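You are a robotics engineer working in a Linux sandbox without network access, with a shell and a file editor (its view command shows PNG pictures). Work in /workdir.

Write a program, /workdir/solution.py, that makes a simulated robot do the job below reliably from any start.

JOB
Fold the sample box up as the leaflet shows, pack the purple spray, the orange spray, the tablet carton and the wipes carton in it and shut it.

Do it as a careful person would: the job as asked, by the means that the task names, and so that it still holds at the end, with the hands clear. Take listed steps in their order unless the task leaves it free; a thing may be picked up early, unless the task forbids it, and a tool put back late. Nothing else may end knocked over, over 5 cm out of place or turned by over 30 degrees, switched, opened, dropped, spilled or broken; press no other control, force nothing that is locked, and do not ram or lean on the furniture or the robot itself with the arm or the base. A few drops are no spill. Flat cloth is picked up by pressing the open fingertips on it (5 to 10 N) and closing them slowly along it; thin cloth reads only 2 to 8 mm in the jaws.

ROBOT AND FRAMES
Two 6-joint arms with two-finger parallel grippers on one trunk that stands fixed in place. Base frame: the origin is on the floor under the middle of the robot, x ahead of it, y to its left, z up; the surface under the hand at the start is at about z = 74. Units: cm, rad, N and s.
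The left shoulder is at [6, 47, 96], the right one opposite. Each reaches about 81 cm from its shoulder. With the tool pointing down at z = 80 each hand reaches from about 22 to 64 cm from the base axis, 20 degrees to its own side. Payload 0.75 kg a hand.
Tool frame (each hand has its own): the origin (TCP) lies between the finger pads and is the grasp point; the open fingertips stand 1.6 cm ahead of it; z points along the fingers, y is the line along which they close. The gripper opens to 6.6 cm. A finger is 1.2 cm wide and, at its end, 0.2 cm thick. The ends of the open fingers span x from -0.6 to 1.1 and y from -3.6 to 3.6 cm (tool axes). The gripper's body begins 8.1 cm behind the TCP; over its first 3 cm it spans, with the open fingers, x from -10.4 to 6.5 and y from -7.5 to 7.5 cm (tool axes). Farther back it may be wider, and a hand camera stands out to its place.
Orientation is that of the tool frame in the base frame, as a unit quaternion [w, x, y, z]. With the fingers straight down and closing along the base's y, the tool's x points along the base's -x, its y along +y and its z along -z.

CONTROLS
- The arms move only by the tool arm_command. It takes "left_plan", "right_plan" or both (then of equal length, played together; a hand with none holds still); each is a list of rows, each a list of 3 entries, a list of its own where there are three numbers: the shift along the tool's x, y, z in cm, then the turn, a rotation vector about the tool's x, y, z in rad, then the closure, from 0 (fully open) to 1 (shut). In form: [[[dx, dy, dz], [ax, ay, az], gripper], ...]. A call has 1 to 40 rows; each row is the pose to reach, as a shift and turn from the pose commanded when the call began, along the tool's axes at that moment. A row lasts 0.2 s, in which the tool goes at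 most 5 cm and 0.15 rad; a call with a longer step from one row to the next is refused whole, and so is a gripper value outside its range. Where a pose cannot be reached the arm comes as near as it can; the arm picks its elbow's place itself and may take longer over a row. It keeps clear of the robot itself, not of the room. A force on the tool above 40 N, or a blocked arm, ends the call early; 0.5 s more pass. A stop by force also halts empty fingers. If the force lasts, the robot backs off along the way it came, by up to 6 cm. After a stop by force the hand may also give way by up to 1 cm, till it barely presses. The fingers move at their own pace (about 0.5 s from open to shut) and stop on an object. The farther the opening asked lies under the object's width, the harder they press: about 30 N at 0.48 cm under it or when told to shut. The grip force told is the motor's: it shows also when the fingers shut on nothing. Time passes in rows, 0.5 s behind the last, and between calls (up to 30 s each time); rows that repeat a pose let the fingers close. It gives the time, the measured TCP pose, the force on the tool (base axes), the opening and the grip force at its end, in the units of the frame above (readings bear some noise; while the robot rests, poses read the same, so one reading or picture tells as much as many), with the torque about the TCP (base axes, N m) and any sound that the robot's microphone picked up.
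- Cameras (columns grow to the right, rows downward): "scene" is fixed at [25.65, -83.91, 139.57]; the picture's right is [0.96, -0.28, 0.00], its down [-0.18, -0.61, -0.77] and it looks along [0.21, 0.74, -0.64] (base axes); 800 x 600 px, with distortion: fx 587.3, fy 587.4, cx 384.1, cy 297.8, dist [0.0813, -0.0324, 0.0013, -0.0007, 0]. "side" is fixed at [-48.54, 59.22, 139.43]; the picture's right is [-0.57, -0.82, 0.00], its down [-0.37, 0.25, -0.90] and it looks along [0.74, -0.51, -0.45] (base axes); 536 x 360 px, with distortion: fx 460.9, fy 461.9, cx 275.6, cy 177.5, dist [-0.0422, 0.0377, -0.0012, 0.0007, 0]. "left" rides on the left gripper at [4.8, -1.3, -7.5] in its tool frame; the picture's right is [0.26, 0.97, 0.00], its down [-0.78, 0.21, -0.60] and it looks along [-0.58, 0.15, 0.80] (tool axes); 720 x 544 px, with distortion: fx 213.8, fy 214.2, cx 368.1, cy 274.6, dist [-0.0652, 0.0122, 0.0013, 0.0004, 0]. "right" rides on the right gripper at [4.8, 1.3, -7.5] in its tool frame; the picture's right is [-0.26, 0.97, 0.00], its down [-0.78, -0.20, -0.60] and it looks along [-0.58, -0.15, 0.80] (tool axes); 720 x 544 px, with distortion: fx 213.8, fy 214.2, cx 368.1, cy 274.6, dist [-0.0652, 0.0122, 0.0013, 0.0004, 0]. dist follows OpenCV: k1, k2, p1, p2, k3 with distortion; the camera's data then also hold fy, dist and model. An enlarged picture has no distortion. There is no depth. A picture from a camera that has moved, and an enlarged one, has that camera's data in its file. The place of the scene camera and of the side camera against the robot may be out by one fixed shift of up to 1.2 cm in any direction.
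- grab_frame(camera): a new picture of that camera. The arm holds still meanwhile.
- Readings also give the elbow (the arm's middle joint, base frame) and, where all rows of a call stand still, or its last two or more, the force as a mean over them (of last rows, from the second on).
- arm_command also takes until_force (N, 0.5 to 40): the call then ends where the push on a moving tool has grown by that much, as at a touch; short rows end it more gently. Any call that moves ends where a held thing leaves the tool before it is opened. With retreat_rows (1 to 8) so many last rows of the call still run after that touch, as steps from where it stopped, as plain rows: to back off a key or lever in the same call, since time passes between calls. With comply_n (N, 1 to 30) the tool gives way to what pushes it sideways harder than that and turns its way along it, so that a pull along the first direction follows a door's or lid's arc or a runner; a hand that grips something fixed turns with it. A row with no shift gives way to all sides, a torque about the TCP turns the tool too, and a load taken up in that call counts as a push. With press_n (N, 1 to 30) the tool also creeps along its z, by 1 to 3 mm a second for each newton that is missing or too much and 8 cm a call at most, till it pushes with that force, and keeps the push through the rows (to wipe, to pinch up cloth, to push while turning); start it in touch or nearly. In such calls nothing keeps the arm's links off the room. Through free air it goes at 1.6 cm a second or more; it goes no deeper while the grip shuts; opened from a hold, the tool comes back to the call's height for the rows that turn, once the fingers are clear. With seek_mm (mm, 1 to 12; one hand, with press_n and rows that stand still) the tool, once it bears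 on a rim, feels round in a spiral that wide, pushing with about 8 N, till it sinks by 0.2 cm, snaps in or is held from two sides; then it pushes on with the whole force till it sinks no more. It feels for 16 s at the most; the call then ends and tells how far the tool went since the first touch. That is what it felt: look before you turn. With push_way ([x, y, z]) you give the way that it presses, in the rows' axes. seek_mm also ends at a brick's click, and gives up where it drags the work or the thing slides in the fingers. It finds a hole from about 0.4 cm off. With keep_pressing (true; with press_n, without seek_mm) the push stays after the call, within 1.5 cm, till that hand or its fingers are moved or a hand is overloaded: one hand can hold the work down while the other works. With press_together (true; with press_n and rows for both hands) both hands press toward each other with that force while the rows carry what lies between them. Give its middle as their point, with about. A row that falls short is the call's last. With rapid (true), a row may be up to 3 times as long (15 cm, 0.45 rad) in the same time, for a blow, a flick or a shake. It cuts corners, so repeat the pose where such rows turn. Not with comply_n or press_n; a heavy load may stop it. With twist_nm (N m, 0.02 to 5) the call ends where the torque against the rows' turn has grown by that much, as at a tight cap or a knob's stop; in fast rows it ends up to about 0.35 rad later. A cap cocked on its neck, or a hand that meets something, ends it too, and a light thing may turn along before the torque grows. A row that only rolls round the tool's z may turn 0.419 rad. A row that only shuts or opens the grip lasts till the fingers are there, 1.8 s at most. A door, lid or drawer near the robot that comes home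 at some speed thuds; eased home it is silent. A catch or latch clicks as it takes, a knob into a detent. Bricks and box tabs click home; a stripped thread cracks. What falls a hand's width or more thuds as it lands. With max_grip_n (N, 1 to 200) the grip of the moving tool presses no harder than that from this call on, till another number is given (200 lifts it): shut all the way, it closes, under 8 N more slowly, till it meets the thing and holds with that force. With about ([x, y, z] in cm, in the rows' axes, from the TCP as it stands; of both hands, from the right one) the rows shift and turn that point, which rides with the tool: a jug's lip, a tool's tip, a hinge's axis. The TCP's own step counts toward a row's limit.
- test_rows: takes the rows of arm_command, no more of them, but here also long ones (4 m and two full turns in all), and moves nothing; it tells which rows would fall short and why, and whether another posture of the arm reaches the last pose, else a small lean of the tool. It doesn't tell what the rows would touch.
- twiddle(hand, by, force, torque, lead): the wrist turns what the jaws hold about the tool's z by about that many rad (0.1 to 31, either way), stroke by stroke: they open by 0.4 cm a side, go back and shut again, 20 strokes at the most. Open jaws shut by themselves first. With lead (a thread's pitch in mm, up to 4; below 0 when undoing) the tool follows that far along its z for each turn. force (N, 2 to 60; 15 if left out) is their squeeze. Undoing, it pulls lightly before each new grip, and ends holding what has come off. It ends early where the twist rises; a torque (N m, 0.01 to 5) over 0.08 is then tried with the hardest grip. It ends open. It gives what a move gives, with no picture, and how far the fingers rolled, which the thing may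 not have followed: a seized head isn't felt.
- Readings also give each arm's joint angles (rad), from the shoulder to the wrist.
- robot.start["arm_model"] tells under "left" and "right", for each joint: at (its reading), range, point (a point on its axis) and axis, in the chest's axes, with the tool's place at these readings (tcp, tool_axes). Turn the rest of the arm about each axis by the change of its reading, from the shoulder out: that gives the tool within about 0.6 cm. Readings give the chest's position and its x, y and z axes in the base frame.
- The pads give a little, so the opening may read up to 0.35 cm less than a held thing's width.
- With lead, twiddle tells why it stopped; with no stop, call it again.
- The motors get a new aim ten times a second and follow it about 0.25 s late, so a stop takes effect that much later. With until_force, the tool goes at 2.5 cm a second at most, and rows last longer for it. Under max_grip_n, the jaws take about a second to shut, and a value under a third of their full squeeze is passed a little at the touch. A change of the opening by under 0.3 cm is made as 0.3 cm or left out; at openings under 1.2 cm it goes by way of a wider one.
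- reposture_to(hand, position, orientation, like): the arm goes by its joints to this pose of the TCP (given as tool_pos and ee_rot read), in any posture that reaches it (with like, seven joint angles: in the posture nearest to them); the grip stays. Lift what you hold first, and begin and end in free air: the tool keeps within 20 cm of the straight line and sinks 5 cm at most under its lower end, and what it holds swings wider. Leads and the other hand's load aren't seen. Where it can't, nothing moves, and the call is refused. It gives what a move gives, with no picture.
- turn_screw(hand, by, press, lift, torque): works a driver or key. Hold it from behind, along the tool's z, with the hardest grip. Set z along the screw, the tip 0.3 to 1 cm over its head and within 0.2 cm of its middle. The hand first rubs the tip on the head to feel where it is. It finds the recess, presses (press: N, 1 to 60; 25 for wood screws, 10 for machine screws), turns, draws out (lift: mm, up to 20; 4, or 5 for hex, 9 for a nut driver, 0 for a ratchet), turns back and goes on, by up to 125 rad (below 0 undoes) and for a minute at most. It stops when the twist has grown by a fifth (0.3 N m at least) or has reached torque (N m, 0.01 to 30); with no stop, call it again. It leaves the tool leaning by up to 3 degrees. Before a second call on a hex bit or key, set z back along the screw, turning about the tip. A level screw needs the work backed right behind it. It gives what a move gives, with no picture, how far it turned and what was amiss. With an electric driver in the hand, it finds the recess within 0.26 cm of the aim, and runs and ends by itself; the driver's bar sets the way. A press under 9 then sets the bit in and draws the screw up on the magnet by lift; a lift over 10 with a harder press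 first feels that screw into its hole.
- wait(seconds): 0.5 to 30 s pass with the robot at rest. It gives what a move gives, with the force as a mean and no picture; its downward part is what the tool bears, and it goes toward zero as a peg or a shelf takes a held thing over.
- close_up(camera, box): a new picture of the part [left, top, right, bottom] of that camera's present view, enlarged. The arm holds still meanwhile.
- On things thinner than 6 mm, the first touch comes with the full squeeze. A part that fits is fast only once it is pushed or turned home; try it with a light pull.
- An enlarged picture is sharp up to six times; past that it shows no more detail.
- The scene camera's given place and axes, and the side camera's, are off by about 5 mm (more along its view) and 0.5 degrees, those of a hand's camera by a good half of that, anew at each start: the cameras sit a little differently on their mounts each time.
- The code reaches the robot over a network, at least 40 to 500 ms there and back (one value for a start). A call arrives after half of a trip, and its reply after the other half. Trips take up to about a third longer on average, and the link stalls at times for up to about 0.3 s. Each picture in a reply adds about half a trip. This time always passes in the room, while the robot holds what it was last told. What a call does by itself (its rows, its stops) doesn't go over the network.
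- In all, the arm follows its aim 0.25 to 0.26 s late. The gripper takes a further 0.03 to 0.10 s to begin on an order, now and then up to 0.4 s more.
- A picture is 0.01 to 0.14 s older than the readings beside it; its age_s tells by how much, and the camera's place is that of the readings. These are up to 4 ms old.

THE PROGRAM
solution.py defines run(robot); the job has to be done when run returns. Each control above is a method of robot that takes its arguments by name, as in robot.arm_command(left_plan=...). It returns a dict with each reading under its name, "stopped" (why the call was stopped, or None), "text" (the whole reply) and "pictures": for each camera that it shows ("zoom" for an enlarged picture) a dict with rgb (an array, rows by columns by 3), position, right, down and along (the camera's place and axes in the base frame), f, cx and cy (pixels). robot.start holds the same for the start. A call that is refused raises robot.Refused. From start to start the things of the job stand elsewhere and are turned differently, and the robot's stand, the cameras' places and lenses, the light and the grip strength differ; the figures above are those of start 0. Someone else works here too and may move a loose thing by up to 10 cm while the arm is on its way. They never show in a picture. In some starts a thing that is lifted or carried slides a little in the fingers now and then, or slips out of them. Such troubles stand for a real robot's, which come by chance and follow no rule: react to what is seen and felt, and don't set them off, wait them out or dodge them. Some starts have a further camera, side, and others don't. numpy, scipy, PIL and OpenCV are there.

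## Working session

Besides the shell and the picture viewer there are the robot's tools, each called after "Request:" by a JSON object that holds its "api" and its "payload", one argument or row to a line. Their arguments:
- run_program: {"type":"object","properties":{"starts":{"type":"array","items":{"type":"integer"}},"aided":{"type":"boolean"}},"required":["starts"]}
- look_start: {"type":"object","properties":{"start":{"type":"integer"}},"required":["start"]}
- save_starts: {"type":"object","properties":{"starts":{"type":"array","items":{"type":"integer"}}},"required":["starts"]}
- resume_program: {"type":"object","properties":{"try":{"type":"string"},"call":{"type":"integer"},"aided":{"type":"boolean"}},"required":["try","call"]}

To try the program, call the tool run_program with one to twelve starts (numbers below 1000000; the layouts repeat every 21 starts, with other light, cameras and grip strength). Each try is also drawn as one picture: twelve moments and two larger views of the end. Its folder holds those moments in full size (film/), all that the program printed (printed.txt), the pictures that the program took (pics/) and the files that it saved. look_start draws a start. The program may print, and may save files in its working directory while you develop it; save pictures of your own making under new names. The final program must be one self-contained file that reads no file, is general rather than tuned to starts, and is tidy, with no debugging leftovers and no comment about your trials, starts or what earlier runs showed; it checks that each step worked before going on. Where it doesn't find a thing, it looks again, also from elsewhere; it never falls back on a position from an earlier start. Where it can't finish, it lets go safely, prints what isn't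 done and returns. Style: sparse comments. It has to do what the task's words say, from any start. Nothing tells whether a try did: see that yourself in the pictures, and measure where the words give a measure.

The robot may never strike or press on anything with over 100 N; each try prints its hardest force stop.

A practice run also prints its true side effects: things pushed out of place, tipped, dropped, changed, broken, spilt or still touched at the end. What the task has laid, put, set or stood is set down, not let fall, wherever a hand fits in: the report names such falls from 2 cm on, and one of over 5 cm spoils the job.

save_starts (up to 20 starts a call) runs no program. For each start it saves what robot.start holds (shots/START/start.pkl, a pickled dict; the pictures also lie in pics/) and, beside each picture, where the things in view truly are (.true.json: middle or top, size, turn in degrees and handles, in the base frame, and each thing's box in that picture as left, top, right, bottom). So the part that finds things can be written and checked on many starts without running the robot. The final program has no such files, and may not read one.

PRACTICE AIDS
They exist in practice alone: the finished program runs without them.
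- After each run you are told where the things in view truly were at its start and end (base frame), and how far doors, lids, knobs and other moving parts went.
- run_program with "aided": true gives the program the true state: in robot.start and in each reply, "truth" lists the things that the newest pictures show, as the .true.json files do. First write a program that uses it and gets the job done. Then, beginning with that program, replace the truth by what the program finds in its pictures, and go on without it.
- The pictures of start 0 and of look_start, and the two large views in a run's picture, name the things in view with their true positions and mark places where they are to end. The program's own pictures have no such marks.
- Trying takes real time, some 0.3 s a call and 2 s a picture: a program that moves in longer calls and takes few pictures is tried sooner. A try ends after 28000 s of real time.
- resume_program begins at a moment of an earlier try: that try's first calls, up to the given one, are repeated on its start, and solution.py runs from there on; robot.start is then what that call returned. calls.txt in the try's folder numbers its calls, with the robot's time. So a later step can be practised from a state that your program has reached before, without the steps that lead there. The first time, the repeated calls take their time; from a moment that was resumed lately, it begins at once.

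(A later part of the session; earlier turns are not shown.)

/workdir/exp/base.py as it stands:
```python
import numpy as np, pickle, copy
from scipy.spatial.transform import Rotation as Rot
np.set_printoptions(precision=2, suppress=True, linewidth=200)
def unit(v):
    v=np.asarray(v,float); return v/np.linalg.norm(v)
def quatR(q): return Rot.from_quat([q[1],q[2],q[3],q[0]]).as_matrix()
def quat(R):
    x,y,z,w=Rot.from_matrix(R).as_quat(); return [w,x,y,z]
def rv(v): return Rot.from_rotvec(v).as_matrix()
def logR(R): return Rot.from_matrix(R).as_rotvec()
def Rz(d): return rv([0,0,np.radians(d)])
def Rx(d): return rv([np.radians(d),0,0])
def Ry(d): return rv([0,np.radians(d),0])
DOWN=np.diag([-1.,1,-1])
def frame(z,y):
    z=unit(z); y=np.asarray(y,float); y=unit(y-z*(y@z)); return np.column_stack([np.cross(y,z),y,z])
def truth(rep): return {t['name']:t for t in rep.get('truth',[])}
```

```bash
            for lean, R in attitudes((0, 18, 32)):
                poses, angles = sweep(R, 4)
                found.append(Option((lean / 30) ** 2, poses, [{ear: a} for a in angles], [ear, PANELS[ear].parent], None, R))
            return found

        end = PANELS[ear].out[1]
        spots = [(0, -end * 4), (-np.sign(PANELS[ear].hinge[0]) * 4, -end * 3), (0, -end * 7), (0, 0)]
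        choice = self.prepare(options, HANDS, lambda: floor_holds(spots))
        self.worked = [PANELS[ear].parent, ear]
        note(f'sweep {choice.hand} {ear} plan {goal:.0f}') #DEBUG
        self.hold_down(choice)
        poses, angles = sweep(choice.option.args, 16)
        self.come_down(choice.hand, poses[0])
        self.plan.go(choice.hand, poses, step=1.0)
        note('  bent', self.worked) #DEBUG
        self.plan.go(choice.hand, [a for a, angle in zip(poses, angles) if angle > rest_of(goal) - 25][::-1], step=1.5)
        self.let_up(choice.hand)
        self.let_up(other(choice.hand))
        self.see(choice.hand, {ear: rest_of(goal)})
        return goal

    def fold_ear(self, ear, low=85):
        self.crease(ear, low, 108, lambda goal: self.sweep_ear(ear, goal), 183)

    def straighten(self, side):
        """Pinch a side wall upright."""
        hand, option, *_ = self.prepare(lambda: wall_grips(side[-1], 3))
        grip, self.worked = option.poses[0], [side]
        note(f'straighten {hand} {side}') #DEBUG
        self.come_down(hand, grip)
        self.plan.go(hand, [grip, grip._replace(w=0.0), grip._replace(w=0.0), grip], max_grip_n=200)
        self.let_up(hand)
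        self.see(hand, {side: 89})

    def prise_front(self):
        """One hand lifts the box by a side wall, so that the other gets a finger under the front flap."""
        def options():
            return [Prise(along * sign, lean, side).option((lean / 30) ** 2 + (8 - along) / 3, mark)
                    for mark, sign in (('+', 1), ('-', -1)) for along in (8.0, 2.5) for lean in LEANS[:7] for side in (1, -1)]

        choice = self.prepare(options, HANDS, lambda: wall_grips('+-', 0))
        hand, holder, poses, go = choice.hand, other(choice.hand), choice.option.args.poses, self.plan.go
        self.worked = ['front'] + SIDES
        note(f'prise {hand} {choice.hold.team} {choice.option.args.along} {choice.option.args.lean}') #DEBUG
        self.come_down(hand, poses[0])
        go(hand, poses[:1])
        grip = choice.hold.poses[0]
        self.come_down(holder, grip)
        shut = grip._replace(w=0.0)
        go(holder, [grip, shut, shut, shifted(shut, UP * 2.8)], step=1.0, max_grip_n=200)
        go(hand, poses[1:2], step=0.7)
        go(holder, [shut, shut._replace(push=-UP * 14)], step=1.0)
        note('  down', FRONT_CHAIN + SIDES) #DEBUG
        go(hand, poses[2:], step=1.0)
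        note('  up', FRONT_CHAIN + SIDES + FORE_EARS) #DEBUG
        go(hand, poses[-2:4:-1] + [shifted(poses[5], EY * 2.5)], step=1.5)
        self.let_up(hand)
        go(holder, [shut, grip, grip])
        self.let_up(holder)
        self.see(hand, {'front': rest_of(58)})

    def roll_front(self):
        """Take the front wall up and the inner wall over, and press it down till its tabs click."""
        def options():
            return [Roll(self.plan.box, 0, lean, side).option((lean / 30) ** 2) for lean in LEANS for side in (1, -1)]

        choice = self.prepare(options, HANDS, lambda: floor_holds([(0, -3), (0, -5.5), (4, -3), (-4, -3)]))
        hand, chosen, go, clicks = choice.hand, choice.option.args, self.plan.go, self.body.clicks
        roll = Roll(self.plan.box, chosen.along, chosen.lean, chosen.side)
        self.worked = FRONT_CHAIN + SIDES + FORE_EARS
        note(f'roll {hand} {chosen.lean}') #DEBUG
        self.hold_down(choice, PIN_FORCE)
        self.come_down(hand, roll.poses[0])
        for first in range(2, len(roll.poses), 5):
            go(hand, roll.poses[first:first + 5], step=1.0, max_grip_n=30)
            note(f'  op {self.body.opening(hand)} {self.body.squeeze(hand):.0f}N', self.worked) #DEBUG
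        pinch = roll.poses[-1]._replace(w=0.3)
        go(hand, [pinch] * 3)
        go(hand, [pinch] * 3, max_grip_n=10)
        for force, depth in ((13, 0), (18, 0.3), (22, 0.7), (22, 1.2)):
            go(hand, [shifted(pinch, -UP * depth)._replace(push=-UP * force)] * 2)
            note(f'  seat op {self.body.opening(hand)} clicks {self.body.clicks}', FRONT_CHAIN) #DEBUG
            if self.body.clicks >= clicks + 2:
                self.worked = []
                self.plan.box = self.plan.box.folded({**LOCKED, **dict.fromkeys(SIDES + FORE_EARS, 90.0)})
                break
        go(hand, [shifted(pinch, -UP * depth)._replace(w=2.4)] * 2, max_grip_n=200)
        self.let_up(hand)
        self.let_up(other(hand))
        self.see(hand, {'front': 50, 'rim': 54, 'inner': 59} if self.worked else {})

    def close_front(self):
        for side in SIDES:
            if self.angle(side) < 86:
                self.attempt(self.straighten, side)
        if self.angle('front') < 12:
            self.prise_front()
        else:
            self.roll_front()

    def lift_lid(self):
        """Bend the back wall's crease, so that it is the first to give when the lid is pushed."""
        def options():
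            return [Lift(self.plan.box, mark, side, top, top - less).option((90 - top) / 10 + (top - less) / 30)
                    for mark, side, top, less in itertools.product('+-', (1, -1), (88, 78, 68), (62, 54, 46))]

        def holds():
            return [hold._replace(team=top) for top in (88, 78, 68)
                    for hold in floor_holds([(0, -2), (-5, -1), (5, -1), (-5.5, 2), (5.5, 2)], [{}, {'back': top, 'lid': 5}, {}])]

        choice = self.prepare(options, HANDS, holds)
        hand, go = choice.hand, self.plan.go
        lift, self.worked = Lift(self.plan.box, *choice.option.args), ['back', 'lid']
        note(f'lift {hand} {lift.args}') #DEBUG
        self.hold_down(choice)
        grip = shifted(lift.poses[0], 0)
        self.come_down(hand, grip._replace(w=2.5))
        go(hand, [grip._replace(w=2.5)] + [grip] * 5, max_grip_n=12)
        go(hand, lift.poses, step=1.5)
        note(f'  top op {self.body.opening(hand)}', self.worked + WINGS + REAR_EARS) #DEBUG
        loose = shifted(lift.poses[10], 0)._replace(w=2.5)
        go(hand, lift.poses[:9:-1], step=1.5)
        go(hand, [loose, loose, shifted(loose, -loose.R[:, 2] * 4)], step=1.5, max_grip_n=200)
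        self.plan.box = self.plan.box.folded({'back': rest_of(lift.args[2]) - 15})
        self.let_up(hand)
        self.let_up(other(hand))
        self.see(hand)

    def pushes(self):
        return [Push(self.plan.box, lean, side, tilt).option((lean / 30) ** 2 + (tilt + 55) / 20)
                for lean in LEANS[:7] for side in (1, -1) for tilt in (-55, -45)]

    def tucks(self):
        return [Tuck(self.plan.box, lean, side, tilt).option((lean / 30) ** 2 + abs(tilt + 46) / 10)
                for lean in LEANS[:7] for side in (1, -1) for tilt in (-46, -54)]

    def place_for_shutting(self):
        """Move the box, while it is empty, to where its lid can be shut."""
        self.eyes.watch_goods()
        self.plan.barred = []
        for _ in range(4):
            place = self.plan.choose(self.pushes(), ['right'], self.tucks()).place
            if place is self.plan.box:
                break
            self.drag(place)
        return True

    def push_lid(self):
        """The right hand takes the lid over and then backs the box; the left one tucks the flap in and presses the lid home."""
        choice = self.prepare(self.pushes, ['right'], self.tucks)
        go, chosen, tuck, poses = self.plan.go, choice.option.args, choice.hold.args, self.plan.box.poses
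        push, self.worked = Push(self.plan.box, chosen.lean, chosen.side, chosen.tilt), ['back', 'lid', 'flap']
        note(f'push {chosen.lean} {chosen.tilt} {tuck.lean} {tuck.tilt}', self.worked + WINGS + REAR_EARS) #DEBUG
        self.hold_down(choice)
        self.come_down('right', push.first)
        go('right', push.sweep(push.start, Push.AJAR), step=1.5)
        note('  ajar', self.worked + WINGS) #DEBUG
        go('left', [shifted(tuck.rim, UP * 0.4), shifted(tuck.rim, [0, 3.5, 2.0]), tuck.ready])
        self.plan.nudge['left'] = 0.0
        go('left', tuck.catch, step=1.0)
        go('right', [push.place((-5.0, 12.0), -32, 0.0), push.behind(1.5, 8.0), push.behind(1.5), push.behind(0.3)], step=1.5)
        note('  caught', self.worked) #DEBUG
        trim = np.zeros(3)
        for keys in (tuck.keys[1:3], tuck.keys[3:]):
            way = [tuck.pose(*key) for key in keys]
            for _ in range(3):
                self.body.move({'left': poses([pose._replace(p=pose.p + trim) for pose in way]),
                                'right': poses([push.behind(0.15, force=3.5)])}, step=0.5)
                way = way[-1:]
                short = np.minimum(way[0].p - self.plan.box.local(self.body.pose('left').p), 0) * [0, 1, 1]
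                note(f'  tuck {short}', self.worked) #DEBUG
                if short.min() > -0.25:
                    break
                trim = trim + 0.7 * short
        self.body.move({'left': poses([tuck.on_lid(total, 4) for total in (169, 171, 174)]), 'right': poses([push.behind(0.3)])}, step=0.5)
        note('  rolled', self.worked) #DEBUG
        go('left', [tuck.on_lid(180, 7)], step=1.0)
        go('left', [tuck.on_lid(182, 12)] * 2)
        note('  pressed', self.worked + WINGS) #DEBUG
        go('right', [push.behind(2.0), push.behind(4.0, 14.0)])
        go('left', [tuck.on_lid(180), tuck.on_lid(180, gap=7)], step=1.0)
        self.plan.box = self.plan.box.folded({**lid_state(180), 'flap': 86})
        for hand in HANDS:
            self.plan.park(hand)
        self.body.read(self.body.robot.wait(seconds=10))
        self.worked = ['lid']
        self.see('left')

    def fold(self):
        """The leaflet's steps up to the open box."""
        for side in SIDES:
            self.raise_flap(side, (0, 3, -3, 5.5, -5.5), 87, 101)
        for ear in FORE_EARS + REAR_EARS:
            self.fold_ear(ear)
        if not self.until(lambda: self.angle('front') > 84 and self.angle('rim', 'inner') > 168, self.close_front, 7):
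            raise Trouble('the front wall does not lock')
        for wing in WINGS:
            self.raise_flap(wing, (0, 2, -2), 86, 98)
        # a flap that springs back this far rubs on the front wall, which is what keeps the lid shut
        self.raise_flap('flap', (0, 3, -3), 54, 68)
        self.until(lambda: self.angle('back') > 14, self.lift_lid, 3)
        if not any(self.attempt(self.place_for_shutting) for _ in range(3)):
            raise Trouble('the box cannot be put where its lid can be shut')

    def shut(self):
        if not self.until(lambda: self.angle('back', 'lid') > 175, self.push_lid, 5):
            raise Trouble('the lid does not stay shut')


E
cat > src/k_pack.py <<'E'
# ---------------------------------------------------------------- packing

Grip = namedtuple('Grip', 'flip lean along')
WALLS = ['floor'] + SIDES + FORE_EARS + REAR_EARS + FRONT_CHAIN
WIDER = 0.55


class Packer(Worker):
    def __init__(self, eyes):
        super().__init__(eyes)
        self.held = None

    def stowed(self, item, spare=0.0):
        """Whether it lies in the box, clear of where the lid's wings and flap go."""
        X, Y, _ = self.plan.box.local(item.points()).T
        return np.abs(X).max() < 8.7 - spare and Y.min() > -8.3 + spare and Y.max() < (5.6 if item.round else 6.5) - spare / 2

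    def neighbours(self, kind):
        """Points of the other goods, in the box's frame."""
        items = {**self.plan.goods, **self.plan.packed}
        return self.plan.box.local(np.vstack([NOTHING] + [item.points() for item in items.values() if item.kind != kind]))

    def slots(self, kind):
        """(cost, item) for free places in the box: sprays across its back, cartons before them."""
        box, taken = self.plan.box, cKDTree(np.vstack([self.neighbours(kind), UP * 99]))
        if Item(kind, 0, 0, 0).round:
            places = [(0.8 * (y + 5.6) + 0.1 * abs(x), x, y, yaw)
                      for x, y, yaw in itertools.product((0, -1.4, 1.4), np.arange(-5.6, 3.5, 0.4), (0, 180))]
        else:
            places = [(0.4 * (3 - y) + 0.4 * abs(abs(x) - 3.7), x, y, yaw)
                      for x, y, yaw in itertools.product((-4.8, -3.7, 0, 3.7, 4.8), np.arange(3, -5, -0.4), range(0, 360, 90))]
        slots = [(cost, Item(kind, *box.world((x, y, 0))[:2], box.yaw + yaw)) for cost, x, y, yaw in sorted(places)]
        return [(cost, item) for cost, item in slots if self.stowed(item, 0.9) and taken.query(box.local(item.points()))[0].min() > 0.4]

    def stopovers(self, kind):
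        """(cost, item) for free places on the table, from where a thing can be taken with a better grip."""
        box = self.plan.box
        taken = cKDTree(np.vstack([self.neighbours(kind), box.points(), box.local(np.vstack(list(self.eyes.rest.values())))])[:, :2])
        return [(20 + 0.1 * abs(x - 42), Item(kind, x, y, yaw)) for x, y in itertools.product(range(38, 57, 3), range(-6, 22, 3))
                if taken.query(box.local((x, y, 0))[:2])[0] > 6.5 for yaw in range(0, 360, 30)]

    def priced(self, cost, poses, around, least=0.05, **more):
        """An option for poses that are given in the room, if the fingers stay clear of the points around."""
        poses = [self.plan.box.local_pose(pose) for pose in poses]
        gap = hand_gap(poses[-1], around[np.linalg.norm(around - poses[-1].p, axis=1) < 18])
        return [Option(cost + 4 * max(0.55 - gap, 0), poses, [{}] * len(poses), WALLS, **more)] * bool(gap > least)

    def surroundings(self, kind):
        walls = self.plan.box.points(WALLS[1:])
        return np.vstack([self.neighbours(kind), walls])

    def best(self, hand, options, far=WORK_X):
        """(cost, option) for the cheapest of the options that the hand can do."""
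        plan = self.plan
        for cost, option, poses in plan.ranked(hand, options, [plan.box], 0):
            if plan.clears_box(option) and all(plan.in_room(hand_corners(pose), far) for pose in plan.box.poses(poses)):
                return cost[0], option
        return np.inf, None

    def placing(self, hand, grip, slots, around):
        """(cost, option) for the best way to set down what is held with that grip."""
        options, tried = [], {}
        for cost, item in slots:
            if tried.setdefault(item.yaw, 0) < 8:
                found = self.priced(cost, [item.grasp(*grip, WIDER)], around, args=item)
                options, tried[item.yaw] = options + found, tried[item.yaw] + len(found)
        return self.best(hand, options)

    @staticmethod
    def approach(item, grip, roll):
        """The pose from which the thing is looked at and the one, with open fingers, in which it is taken."""
        pose = item.grasp(*grip, 2.2, roll)
        return [lifted(shifted(pose, -pose.R[:, 2] * 8), TABLE + 6), pose]

    def picking(self, item):
        """The hand, and the option for it, with which a thing is best taken and then set down."""
        around, slots, found = self.surroundings(item.kind), self.slots(item.kind), []
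        far = max(WORK_X, item.points()[:, 0].max() + 1.5)
        for hand, flip, lean, along in itertools.product(HANDS, (1, -1), LEANS + (46, -46), (0,) if item.round else (0, -1.4, 1.4)):
            grip, options = Grip(flip, lean, along), []
            for roll in (0,) if item.round else (0, 12, -12):
                way = self.approach(item, grip, roll)
                options += self.priced((lean / 35) ** 2 + abs(along) / 2 + abs(roll) / 4, way, around, args=(grip, roll))
            cost, option = self.best(hand, options, far)
            found += [(cost, hand, option)] * bool(option)
        best = (np.inf, None, None)
        for cost, hand, option in sorted(found, key=lambda entry: entry[0]):
            if cost < best[0]:
                cost += min(self.placing(hand, option.args[0], slots, around)[0], 20)
                best = min(best, (cost, hand, option), key=lambda entry: entry[0])
        if not best[2]:
            raise Trouble(f'no hand can take the {item.kind.name}')
        return best[1:]

    @staticmethod
    def near(item, seen, distance):
        """seen, turned like item, if it is as good as the same."""
        if seen:
            turned = wrap(seen.yaw - item.yaw, 360 if item.round else 180)
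            if np.hypot(seen.x - item.x, seen.y - item.y) < distance and abs(turned) < 14:
                return seen._replace(yaw=item.yaw + turned)

    def pick(self, kind):
        plan, go, local = self.plan, self.plan.go, self.plan.box.local_pose
        self.eyes.watch_goods()
        seen = self.eyes.locate(kind, HANDS[0])
        for _ in range(4):
            item = plan.goods[kind] = seen
            hand, option = self.picking(item)
            self.chosen = (hand, option.poses[0].R)
            plan.park(other(hand))
            plan.come_over(hand, option.poses[0])
            go(hand, option.poses[:1], 3.0)
            seen = spot([self.eyes.view(hand)], kind)
            note(f'pick {hand} {kind.name} {option.args}', item=seen or item) #DEBUG
            if item := self.near(item, seen, 1.5):
                break
            seen = seen or self.eyes.locate(kind, hand)
        else:
            raise Trouble(f'the {kind.name} does not stay where it is')
        grip, roll = option.args
        above, pose = map(local, self.approach(item, grip, roll))
        self.body.arm[hand].trail = []
        go(hand, [above, shifted(pose, -pose.R[:, 2] * 2.5), pose], 1.5)
        seen = spot([self.eyes.view(hand)], kind)
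        note(f'  between {bool(seen)}', item=seen or item) #DEBUG
        if not self.near(item, seen, 1.2):
            raise Stopped(f'the {kind.name} is not between the fingers')
        self.feel(hand, [shifted(pose, -UP * 0.85)])
        go(hand, [pose] * 2 + [pose._replace(w=0.0)] * 6, max_grip_n=kind.squeeze)
        note(f'  gripped {self.body.opening(hand)} {self.body.squeeze(hand)}N', item=item) #DEBUG
        if not self.has(hand, kind):
            go(hand, [pose] * 3)
            raise Stopped(f'the {kind.name} is not in the grip')
        taken = plan.box.poses([pose])[0]
        self.held, self.body.load[hand] = (hand, kind, grip), (item.points() - taken.p) @ taken.R
        del plan.goods[kind]
        self.body.arm[hand].trail = []
        go(hand, [shifted(pose, UP * 1.5)], 0.7)
        go(hand, [lifted(above, plan.clear_height())], 2.0)
        self.body.arm[hand].trail = []

    def has(self, hand, kind):
        return abs(self.body.opening(hand) - kind.size[1]) < 0.8

    def forget_load(self):
        self.held, self.body.load = None, {}

    def put(self, in_box=True):
        plan, (hand, kind, grip) = self.plan, self.held
        around = self.surroundings(kind)
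        option = self.placing(hand, grip, self.slots(kind) * in_box, around)[1] or self.placing(hand, grip, self.stopovers(kind), around)[1]
        if not option:
            raise Trouble(f'there is no place for the {kind.name}')
        pose, self.chosen = option.poses[0], (hand, option.poses[0].R)
        plan.come_over(hand, pose)
        self.see(hand)
        plan.come_over(hand, pose)
        note(f'put {plan.box.local(option.args.origin)} {wrap(option.args.yaw - plan.box.yaw):.0f} cost {option.cost:.1f} op {self.body.opening(hand)}', item=option.args) #DEBUG
        self.come_down(hand, pose)
        plan.go(hand, [pose, pose._replace(push=-UP * 4)], step=0.4)
        note(f'  down {self.body.pose(hand).p[2] - self.body.arm[hand].want.p[2]:.2f} op {self.body.opening(hand)}', item=option.args) #DEBUG
        if self.body.pose(hand).p[2] - self.body.arm[hand].want.p[2] > 1.5:
            raise Stopped(f'the {kind.name} has come down on something')
        self.forget_load()
        pose = pose._replace(w=self.body.opening(hand) + WIDER + 0.15)
        self.body.arm[hand].want = self.body.arm[hand].want._replace(w=pose.w)
        plan.go(hand, [pose._replace(push=-UP * 2)] * 4 + [pose, shifted(pose, UP * 3)], step=0.8)
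        plan.go(hand, [lifted(pose, 9.0)._replace(w=OPEN)], 3.0, max_grip_n=200)
        self.body.arm[hand].trail = []

    def check(self, kind, hand):
        """Look where a thing lies; tells whether it is packed."""
        item = self.eyes.locate(kind, hand)
        self.plan.packed.pop(kind, None)
        self.plan.goods.pop(kind, None)
        (self.plan.packed if self.stowed(item) else self.plan.goods)[kind] = item
        note(f'  check {kind.name} {self.stowed(item)} {self.plan.box.local(item.origin)} {wrap(item.yaw - self.plan.box.yaw):.0f}', item=item) #DEBUG
        return kind in self.plan.packed

    def pack_one(self, kind):
        self.plan.failed = []
        for _ in range(12):
            if self.held and not self.has(*self.held[:2]):
                print(f'the {kind.name} has slipped out of the fingers')
                self.forget_load()
            elif self.held:
                self.attempt(self.put)
            elif self.check(kind, self.chosen[0]):
                return
            else:
                self.attempt(self.pick, kind)
        raise Trouble(f'the {kind.name} is not packed')

    def pack(self):
        for kind in KINDS * 2:
            self.pack_one(kind)


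E
cat > src/l_job.py <<'E'
# ---------------------------------------------------------------- the job

def give_up(packer):
    """Set down what is held and take both hands off the work."""
    try:
        if packer.held and packer.has(*packer.held[:2]):
            packer.put(in_box=False)
        for hand in HANDS if packer.plan.box else ():
            packer.get_clear(hand)
            packer.plan.park(hand)
    except Trouble as why:
        print(why)


def run(robot):
    eyes = Eyes(Planner(Body(robot)))
    folder, packer = Folder(eyes), Packer(eyes)
    steps = [('finding the box', eyes.survey), ('folding it', folder.fold), ('packing it', packer.pack), ('shutting it', folder.shut)]
    for index, (_, step) in enumerate(steps):
        try:
            step()
        except Trouble as why:
            print(f"{why}; not done: {', '.join(name for name, _ in steps[index:])}")
            return give_up(packer)
    print('the box is folded, packed and shut')
E
cat > exp/hybrid.py <<'E'


# ================= debugging harness (truth-checked vision, logging, dumps)
import pickle, time, builtins
TRUE = {'front': 'front wall', 'rim': 'wall top', 'inner': 'inner wall', 'back': 'back wall', 'lid': 'lid', 'flap': 'lid flap'}
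for m, sd in (('+', 'left'), ('-', 'right')):
    TRUE.update({'side' + m: sd + ' side', 'fore ear' + m: sd + ' front ear', 'rear ear' + m: sd + ' back ear', 'wing' + m: sd + ' lid wing'})
np.set_printoptions(precision=2, suppress=True, linewidth=200)
ALL_VIEWS, OVERRIDE = True, True
class Spy:
    def __init__(s, robot):
        s.robot, s.start, s.Refused, s.T, s.t, s.n = robot, robot.start, robot.Refused, {}, 0, 0
        s.mock = type(robot).__name__ == 'Mock'; s.take(robot.start)
    def take(s, r):
        s.T.update({t['name']: t for t in r.get('truth', [])}); s.t = r.get('time_s', s.t)
        for p in r.get('pictures', {}).values(): p['call'] = s.n
    def __getattr__(s, name):
        def call(**k):
            s.n += 1; r = getattr(s.robot, name)(**k); s.take(r); return r
        return call
def true_box():
    T = SPY.T
    if 'sample box' not in T: return None
    return Box(*T['sample box']['centre'][:2], wrap(T['sample box']['yaw'] - 180), {k: T.get('sample box ' + n, {'now': 0})['now'] for k, n in ((k, TRUE[k]) for k in CREASES)})
def true_item(kind):
    g = SPY.T.get(kind.name)
    return g and Item(kind, *g['centre'][:2], g['yaw'] + 90 * bool(kind.grasp))
def brief(box, names=None):
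    return f'({box.x:.1f},{box.y:.1f},{box.yaw:.0f}) ' + ' '.join(f'{k}={v:.0f}' for k, v in box.angles.items() if (k in names if names is not None else abs(v) > 1))
def note(text, names=None, item=None):
    if names is not None and true_box(): text += ' | ' + brief(true_box(), names)
    if item and true_item(item.kind):
        g = true_item(item.kind); text += f" | err {item.x - g.x:.1f},{item.y - g.y:.1f},{wrap(item.yaw - g.yaw, 360 if g.round else 180):.0f} true {g.x:.1f},{g.y:.1f},{SPY.T[g.kind.name]['centre'][2]},{g.yaw:.0f} tilt {SPY.T[g.kind.name]['tilt']}"
    with open('log.txt', 'a') as f: f.write(f'{SPY.n:4d} {SPY.t:4.0f} {text}\n')
def print(*a):
    note('!! ' + ' '.join(map(str, a))[:300])
    if str(a[0]).startswith('the box is') or 'not done' in str(a[0]): builtins.print(*a)
def dump(what):
    with open('dump.pkl', 'ab') as f: pickle.dump(what, f)
def recipe(v):
    return dict(v.recipe, slack=v.slack)
PlainEyes = Eyes
class Eyes(PlainEyes):
    def view(self, camera, picture=None):
        picture = picture or self.robot.grab_frame(camera=camera)['pictures'][camera]
        v = super().view(camera, picture)
        v.recipe = dict(camera=camera, call=picture.get('call'), white=self.white[camera], R=v.R, t=v.t, parts=self.robot_parts(camera), q=camera in HANDS and self.body.arm[camera].q)
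        return v
    def debug(self, what):
        if true_box():
            note(f'home {brief(self.plan.box)}', [])
            self.plan.home = self.plan.box = true_box()
    def survey(self):
        if SPY.mock:
            self.plan.home = self.plan.box = true_box(); self.plan.table_edge = SPY.robot.edge
            for h in HANDS:
                self.plan.park(h)
                for pose in self.lookouts(h, 11): self.visit(h, pose)
                self.plan.park(h)
            return
        super().survey()
        def tell():
            note(f'surveyed {brief(self.plan.box)} {self.plan.box.yaw:.2f} edge {self.plan.table_edge} fixed {list(self.fixed)} n {[self.sighted(h) for h in HANDS]} misfit {np.sqrt((self.misfit[39:] ** 2).mean()):.2f}', [])
            for h in HANDS: note(f'   {h} {self.errors[h] * np.repeat([57.3, 57.3, 1, 57.3, 1, 57.3], 3)}')
        tell()
        dump(dict(what='survey', errors=dict(self.errors), fixed=self.fixed, home=vars(self.plan.home), edge=self.plan.table_edge, sightings=[tuple(s) for s in self.sightings], truth=true_box() and vars(true_box())))
    def look(self, hand, changed=()):
        if SPY.mock:
            if 'front' in changed and 'rim' in changed: self.plan.box = self.plan.box.folded(LOCKED)
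            return
        guess, cache, source = self.plan.box, [], PlainEyes.views(self, hand)
        def views(hand):
            for v in source:
                cache.append(v); yield v
        self.views, t0, lost = views, time.process_time(), False
        try: super().look(hand, changed)
        except Trouble:
            lost = True
            if not (OVERRIDE and true_box()): raise
        used = len(cache)
        while ALL_VIEWS and changed and len(cache) < len(self.fixed) + 2: cache.append(next(source))
        got, true = self.plan.box, true_box()
        dump(dict(what='look', guess=(guess.x, guess.y, guess.yaw, guess.angles), true=true and (true.x, true.y, true.yaw, true.angles), changed=list(changed), views=[recipe(v) for v in cache], used=used))
        if not true: return note(f'   look {used} {brief(got, changed)}')
        err = np.array([got.x - true.x, got.y - true.y, got.yaw - true.yaw]) - self.bias
        off = {n: round(got.angles[n] - true.angles[n]) for n in CREASES if abs(got.angles[n] - true.angles[n]) > 4}
        bad = lost or np.abs(err[:2]).max() > 0.5 or abs(err[2]) > 2
        if changed or bad or off: note(f'   look {used} {"BAD " * bool(bad)}{"LOST " * lost}{err} {off or ""}', changed)
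        if OVERRIDE and bad: self.plan.box = Box(*(np.array([true.x, true.y, true.yaw]) + self.bias), got.angles)
        if OVERRIDE: self.plan.box = self.plan.box.folded({n: true.angles[n] for n, e in off.items() if abs(e) > 6 + 4 * (n not in changed)})
    @functools.cached_property
    def bias(self):
        home, true = self.plan.home, self.true_home
        return np.array([home.x - true.x, home.y - true.y, home.yaw - true.yaw])
    def __init__(self, planner):
        super().__init__(planner); self.true_home = true_box()
plain_spot, plain_run = spot, run
def spot(views, kind):
    if SPY.mock: return SPY.robot.items.setdefault(kind, true_item(kind))
    item = plain_spot(views, kind)
    dump(dict(what='spot', kind=kind.name, got=item and tuple(item[1:]), true=SPY.T.get(kind.name), views=[recipe(v) for v in views]))
    return item
def run(robot):
    global SPY
    SPY = Spy(robot)
    if SPY.mock:
        plain_put, plain_forget = Packer.placing, Packer.forget_load
        def placing(self, *a):
            r = plain_put(self, *a); self.slot = r[1] and r[1].args; return r
        def forget(self):
            robot.items[self.held[1]] = self.slot; plain_forget(self)
        Packer.placing, Packer.forget_load, Packer.has = placing, forget, lambda *a: True
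        Eyes.view = lambda *a: None
    plain_run(SPY)
E
python3 - <<'E'
s=open('/workdir/exp/hybrid.py').read()
s=s.replace("""            note(f'home {brief(self.plan.box)}', [])
            self.plan.home = self.plan.box = true_box()
""","""            note(f'home {brief(self.plan.box)}', [])
""")
open('/workdir/exp/hybrid.py','w').write(s)
s=open('/workdir/mock.py').read()
s=s.replace("s.start['truth']=list(T.values()); s.T=[];","s.items={}; s.edge=[25,24,30,29,27.5,28.5,30,25,27.5,20.5,23.5,24,23,24,24,18,30,25,28.5,23.5][n]; s.start['truth']=list(T.values()); s.T=[];")
s=s.replace("os.makedirs('/tmp/mk',exist_ok=True); os.chdir('/tmp/mk')","d='/tmp/mk/'+sys.argv[1]; os.makedirs(d,exist_ok=True); os.chdir(d); os.system('rm -f log.txt dump.pkl')")
open('/workdir/mock.py','w').write(s)
E
cat > b.sh <<'E'
#!/bin/bash
cd /workdir; cat src/[a-z]_*.py exp/hybrid.py "$@" > solution.py
E
cat > lib.sh <<'E'
#!/bin/bash
cd /workdir; cat src/[a-z]_*.py exp/truth_eyes.py > tmp/lib.py; echo "def note(*a,**k): pass" >> tmp/lib.py
E
./b.sh; time python3 mock.py 9; grep -v miss /tmp/mk/9/log.txt | cut -c1-150 | grep -v '^ *[0-9]* *[0-9]*   '
```

```text
the box cannot be put where its lid can be shut; not done: folding it, packing it, shutting it
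mock ok 1067.5999999999997 437
  96  175  drag right to (34.3,-8.9,-4) | (38.3,-8.9,-4) side+=0 side-=0
 102  185 stroke right side+ (5.5, 0, -1) plan 43 peak 28
 120  207 stroke right side+ (5.5, 0, -1) plan 69 peak 28
 138  231 stroke right side+ (3, 0, -1) plan 89 peak 29
 156  255 stroke right side+ (3, 0, -1) plan 149 peak 28
 176  282 stroke right side+ (0, 0, -1) plan 165 peak 27
 200  315  drag right to (38.3,-8.9,-36) | (38.3,-8.9,-4) side+=0 side-=0
 206  323 stroke right side- (0, 0, 1) plan 43 peak 34
 224  345 stroke right side- (0, -12, 1) plan 69 peak 34
 242  368 stroke right side- (0, -12, 1) plan 89 peak 33
 260  392 stroke right side- (0, -12, 1) plan 149 peak 31
 280  419 stroke right side- (-3, -12, 1) plan 165 peak 31
 304  452  drag right to (36.3,-8.9,0) | (38.3,-8.9,-4) side+=0 side-=0
 318  476 sweep left fore ear+ plan 171
 346  510 sweep left fore ear- plan 171
 377  553 sweep right rear ear+ plan 171
 405  588 sweep right rear ear- plan 171
 436  634 prise left - -8.0 12
 472  682 roll left -42
 523  743 stroke right wing+ (0, -12, -1) plan 52 peak 25
 541  767 stroke right wing+ (0, -12, -1) plan 89 peak 28
 559  791 stroke right wing+ (0, -12, -1) plan 159 peak 26
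 585  828  drag right to (42.3,-2.9,-12) | (38.3,-8.9,-4) side+=0 side-=0
 591  836 stroke right wing- (2, 0, 1) plan 52 peak 33
 609  859 stroke right wing- (0, 12, 1) plan 89 peak 33
 629  888 stroke right wing- (0, 0, -1) plan 159 peak 33
 649  917 stroke right flap (0, 0, -1) plan 51 peak 33
 667  940 stroke right flap (-3, 0, -1) plan 90 peak 33
 685  963 stroke right flap (0, -12, -1) plan 113 peak 33
 711 1000 lift right ('-', 1, 68, 14)
 731 1024 !! no hand can get there
 737 1030 !! no hand can get there
 743 1037 !! no hand can get there
 749 1044 !! the box cannot be put where its lid can be shut; not done: folding it, packing it, shutting it
real	0m14.314s
user	0m14.299s
sys	0m0.112s
```

```bash
cd /workdir && ls && wc -l src/*.py exp/hybrid.py mock.py && cat b.sh lib.sh
```

```text
b.sh
build.sh
exp
lib.sh
mock.py
peak.sh
pics
runs
shots
solution.py
src
start0
tmp
tools_montage.py
    60 src/a_math.py
   214 src/b_arm.py
   165 src/c_box.py
   194 src/d_view.py
   112 src/e_goods.py
   224 src/f_plan.py
   268 src/g_moves.py
   277 src/h_eyes.py
   134 src/i_work.py
   281 src/j_fold.py
   199 src/k_pack.py
    25 src/l_job.py
   113 exp/hybrid.py
    36 mock.py
  2302 total
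#!/bin/bash
cd /workdir; cat src/[a-z]_*.py exp/hybrid.py "$@" > solution.py
#!/bin/bash
cd /workdir; cat src/[a-z]_*.py exp/truth_eyes.py > tmp/lib.py; echo "def note(*a,**k): pass" >> tmp/lib.py
```

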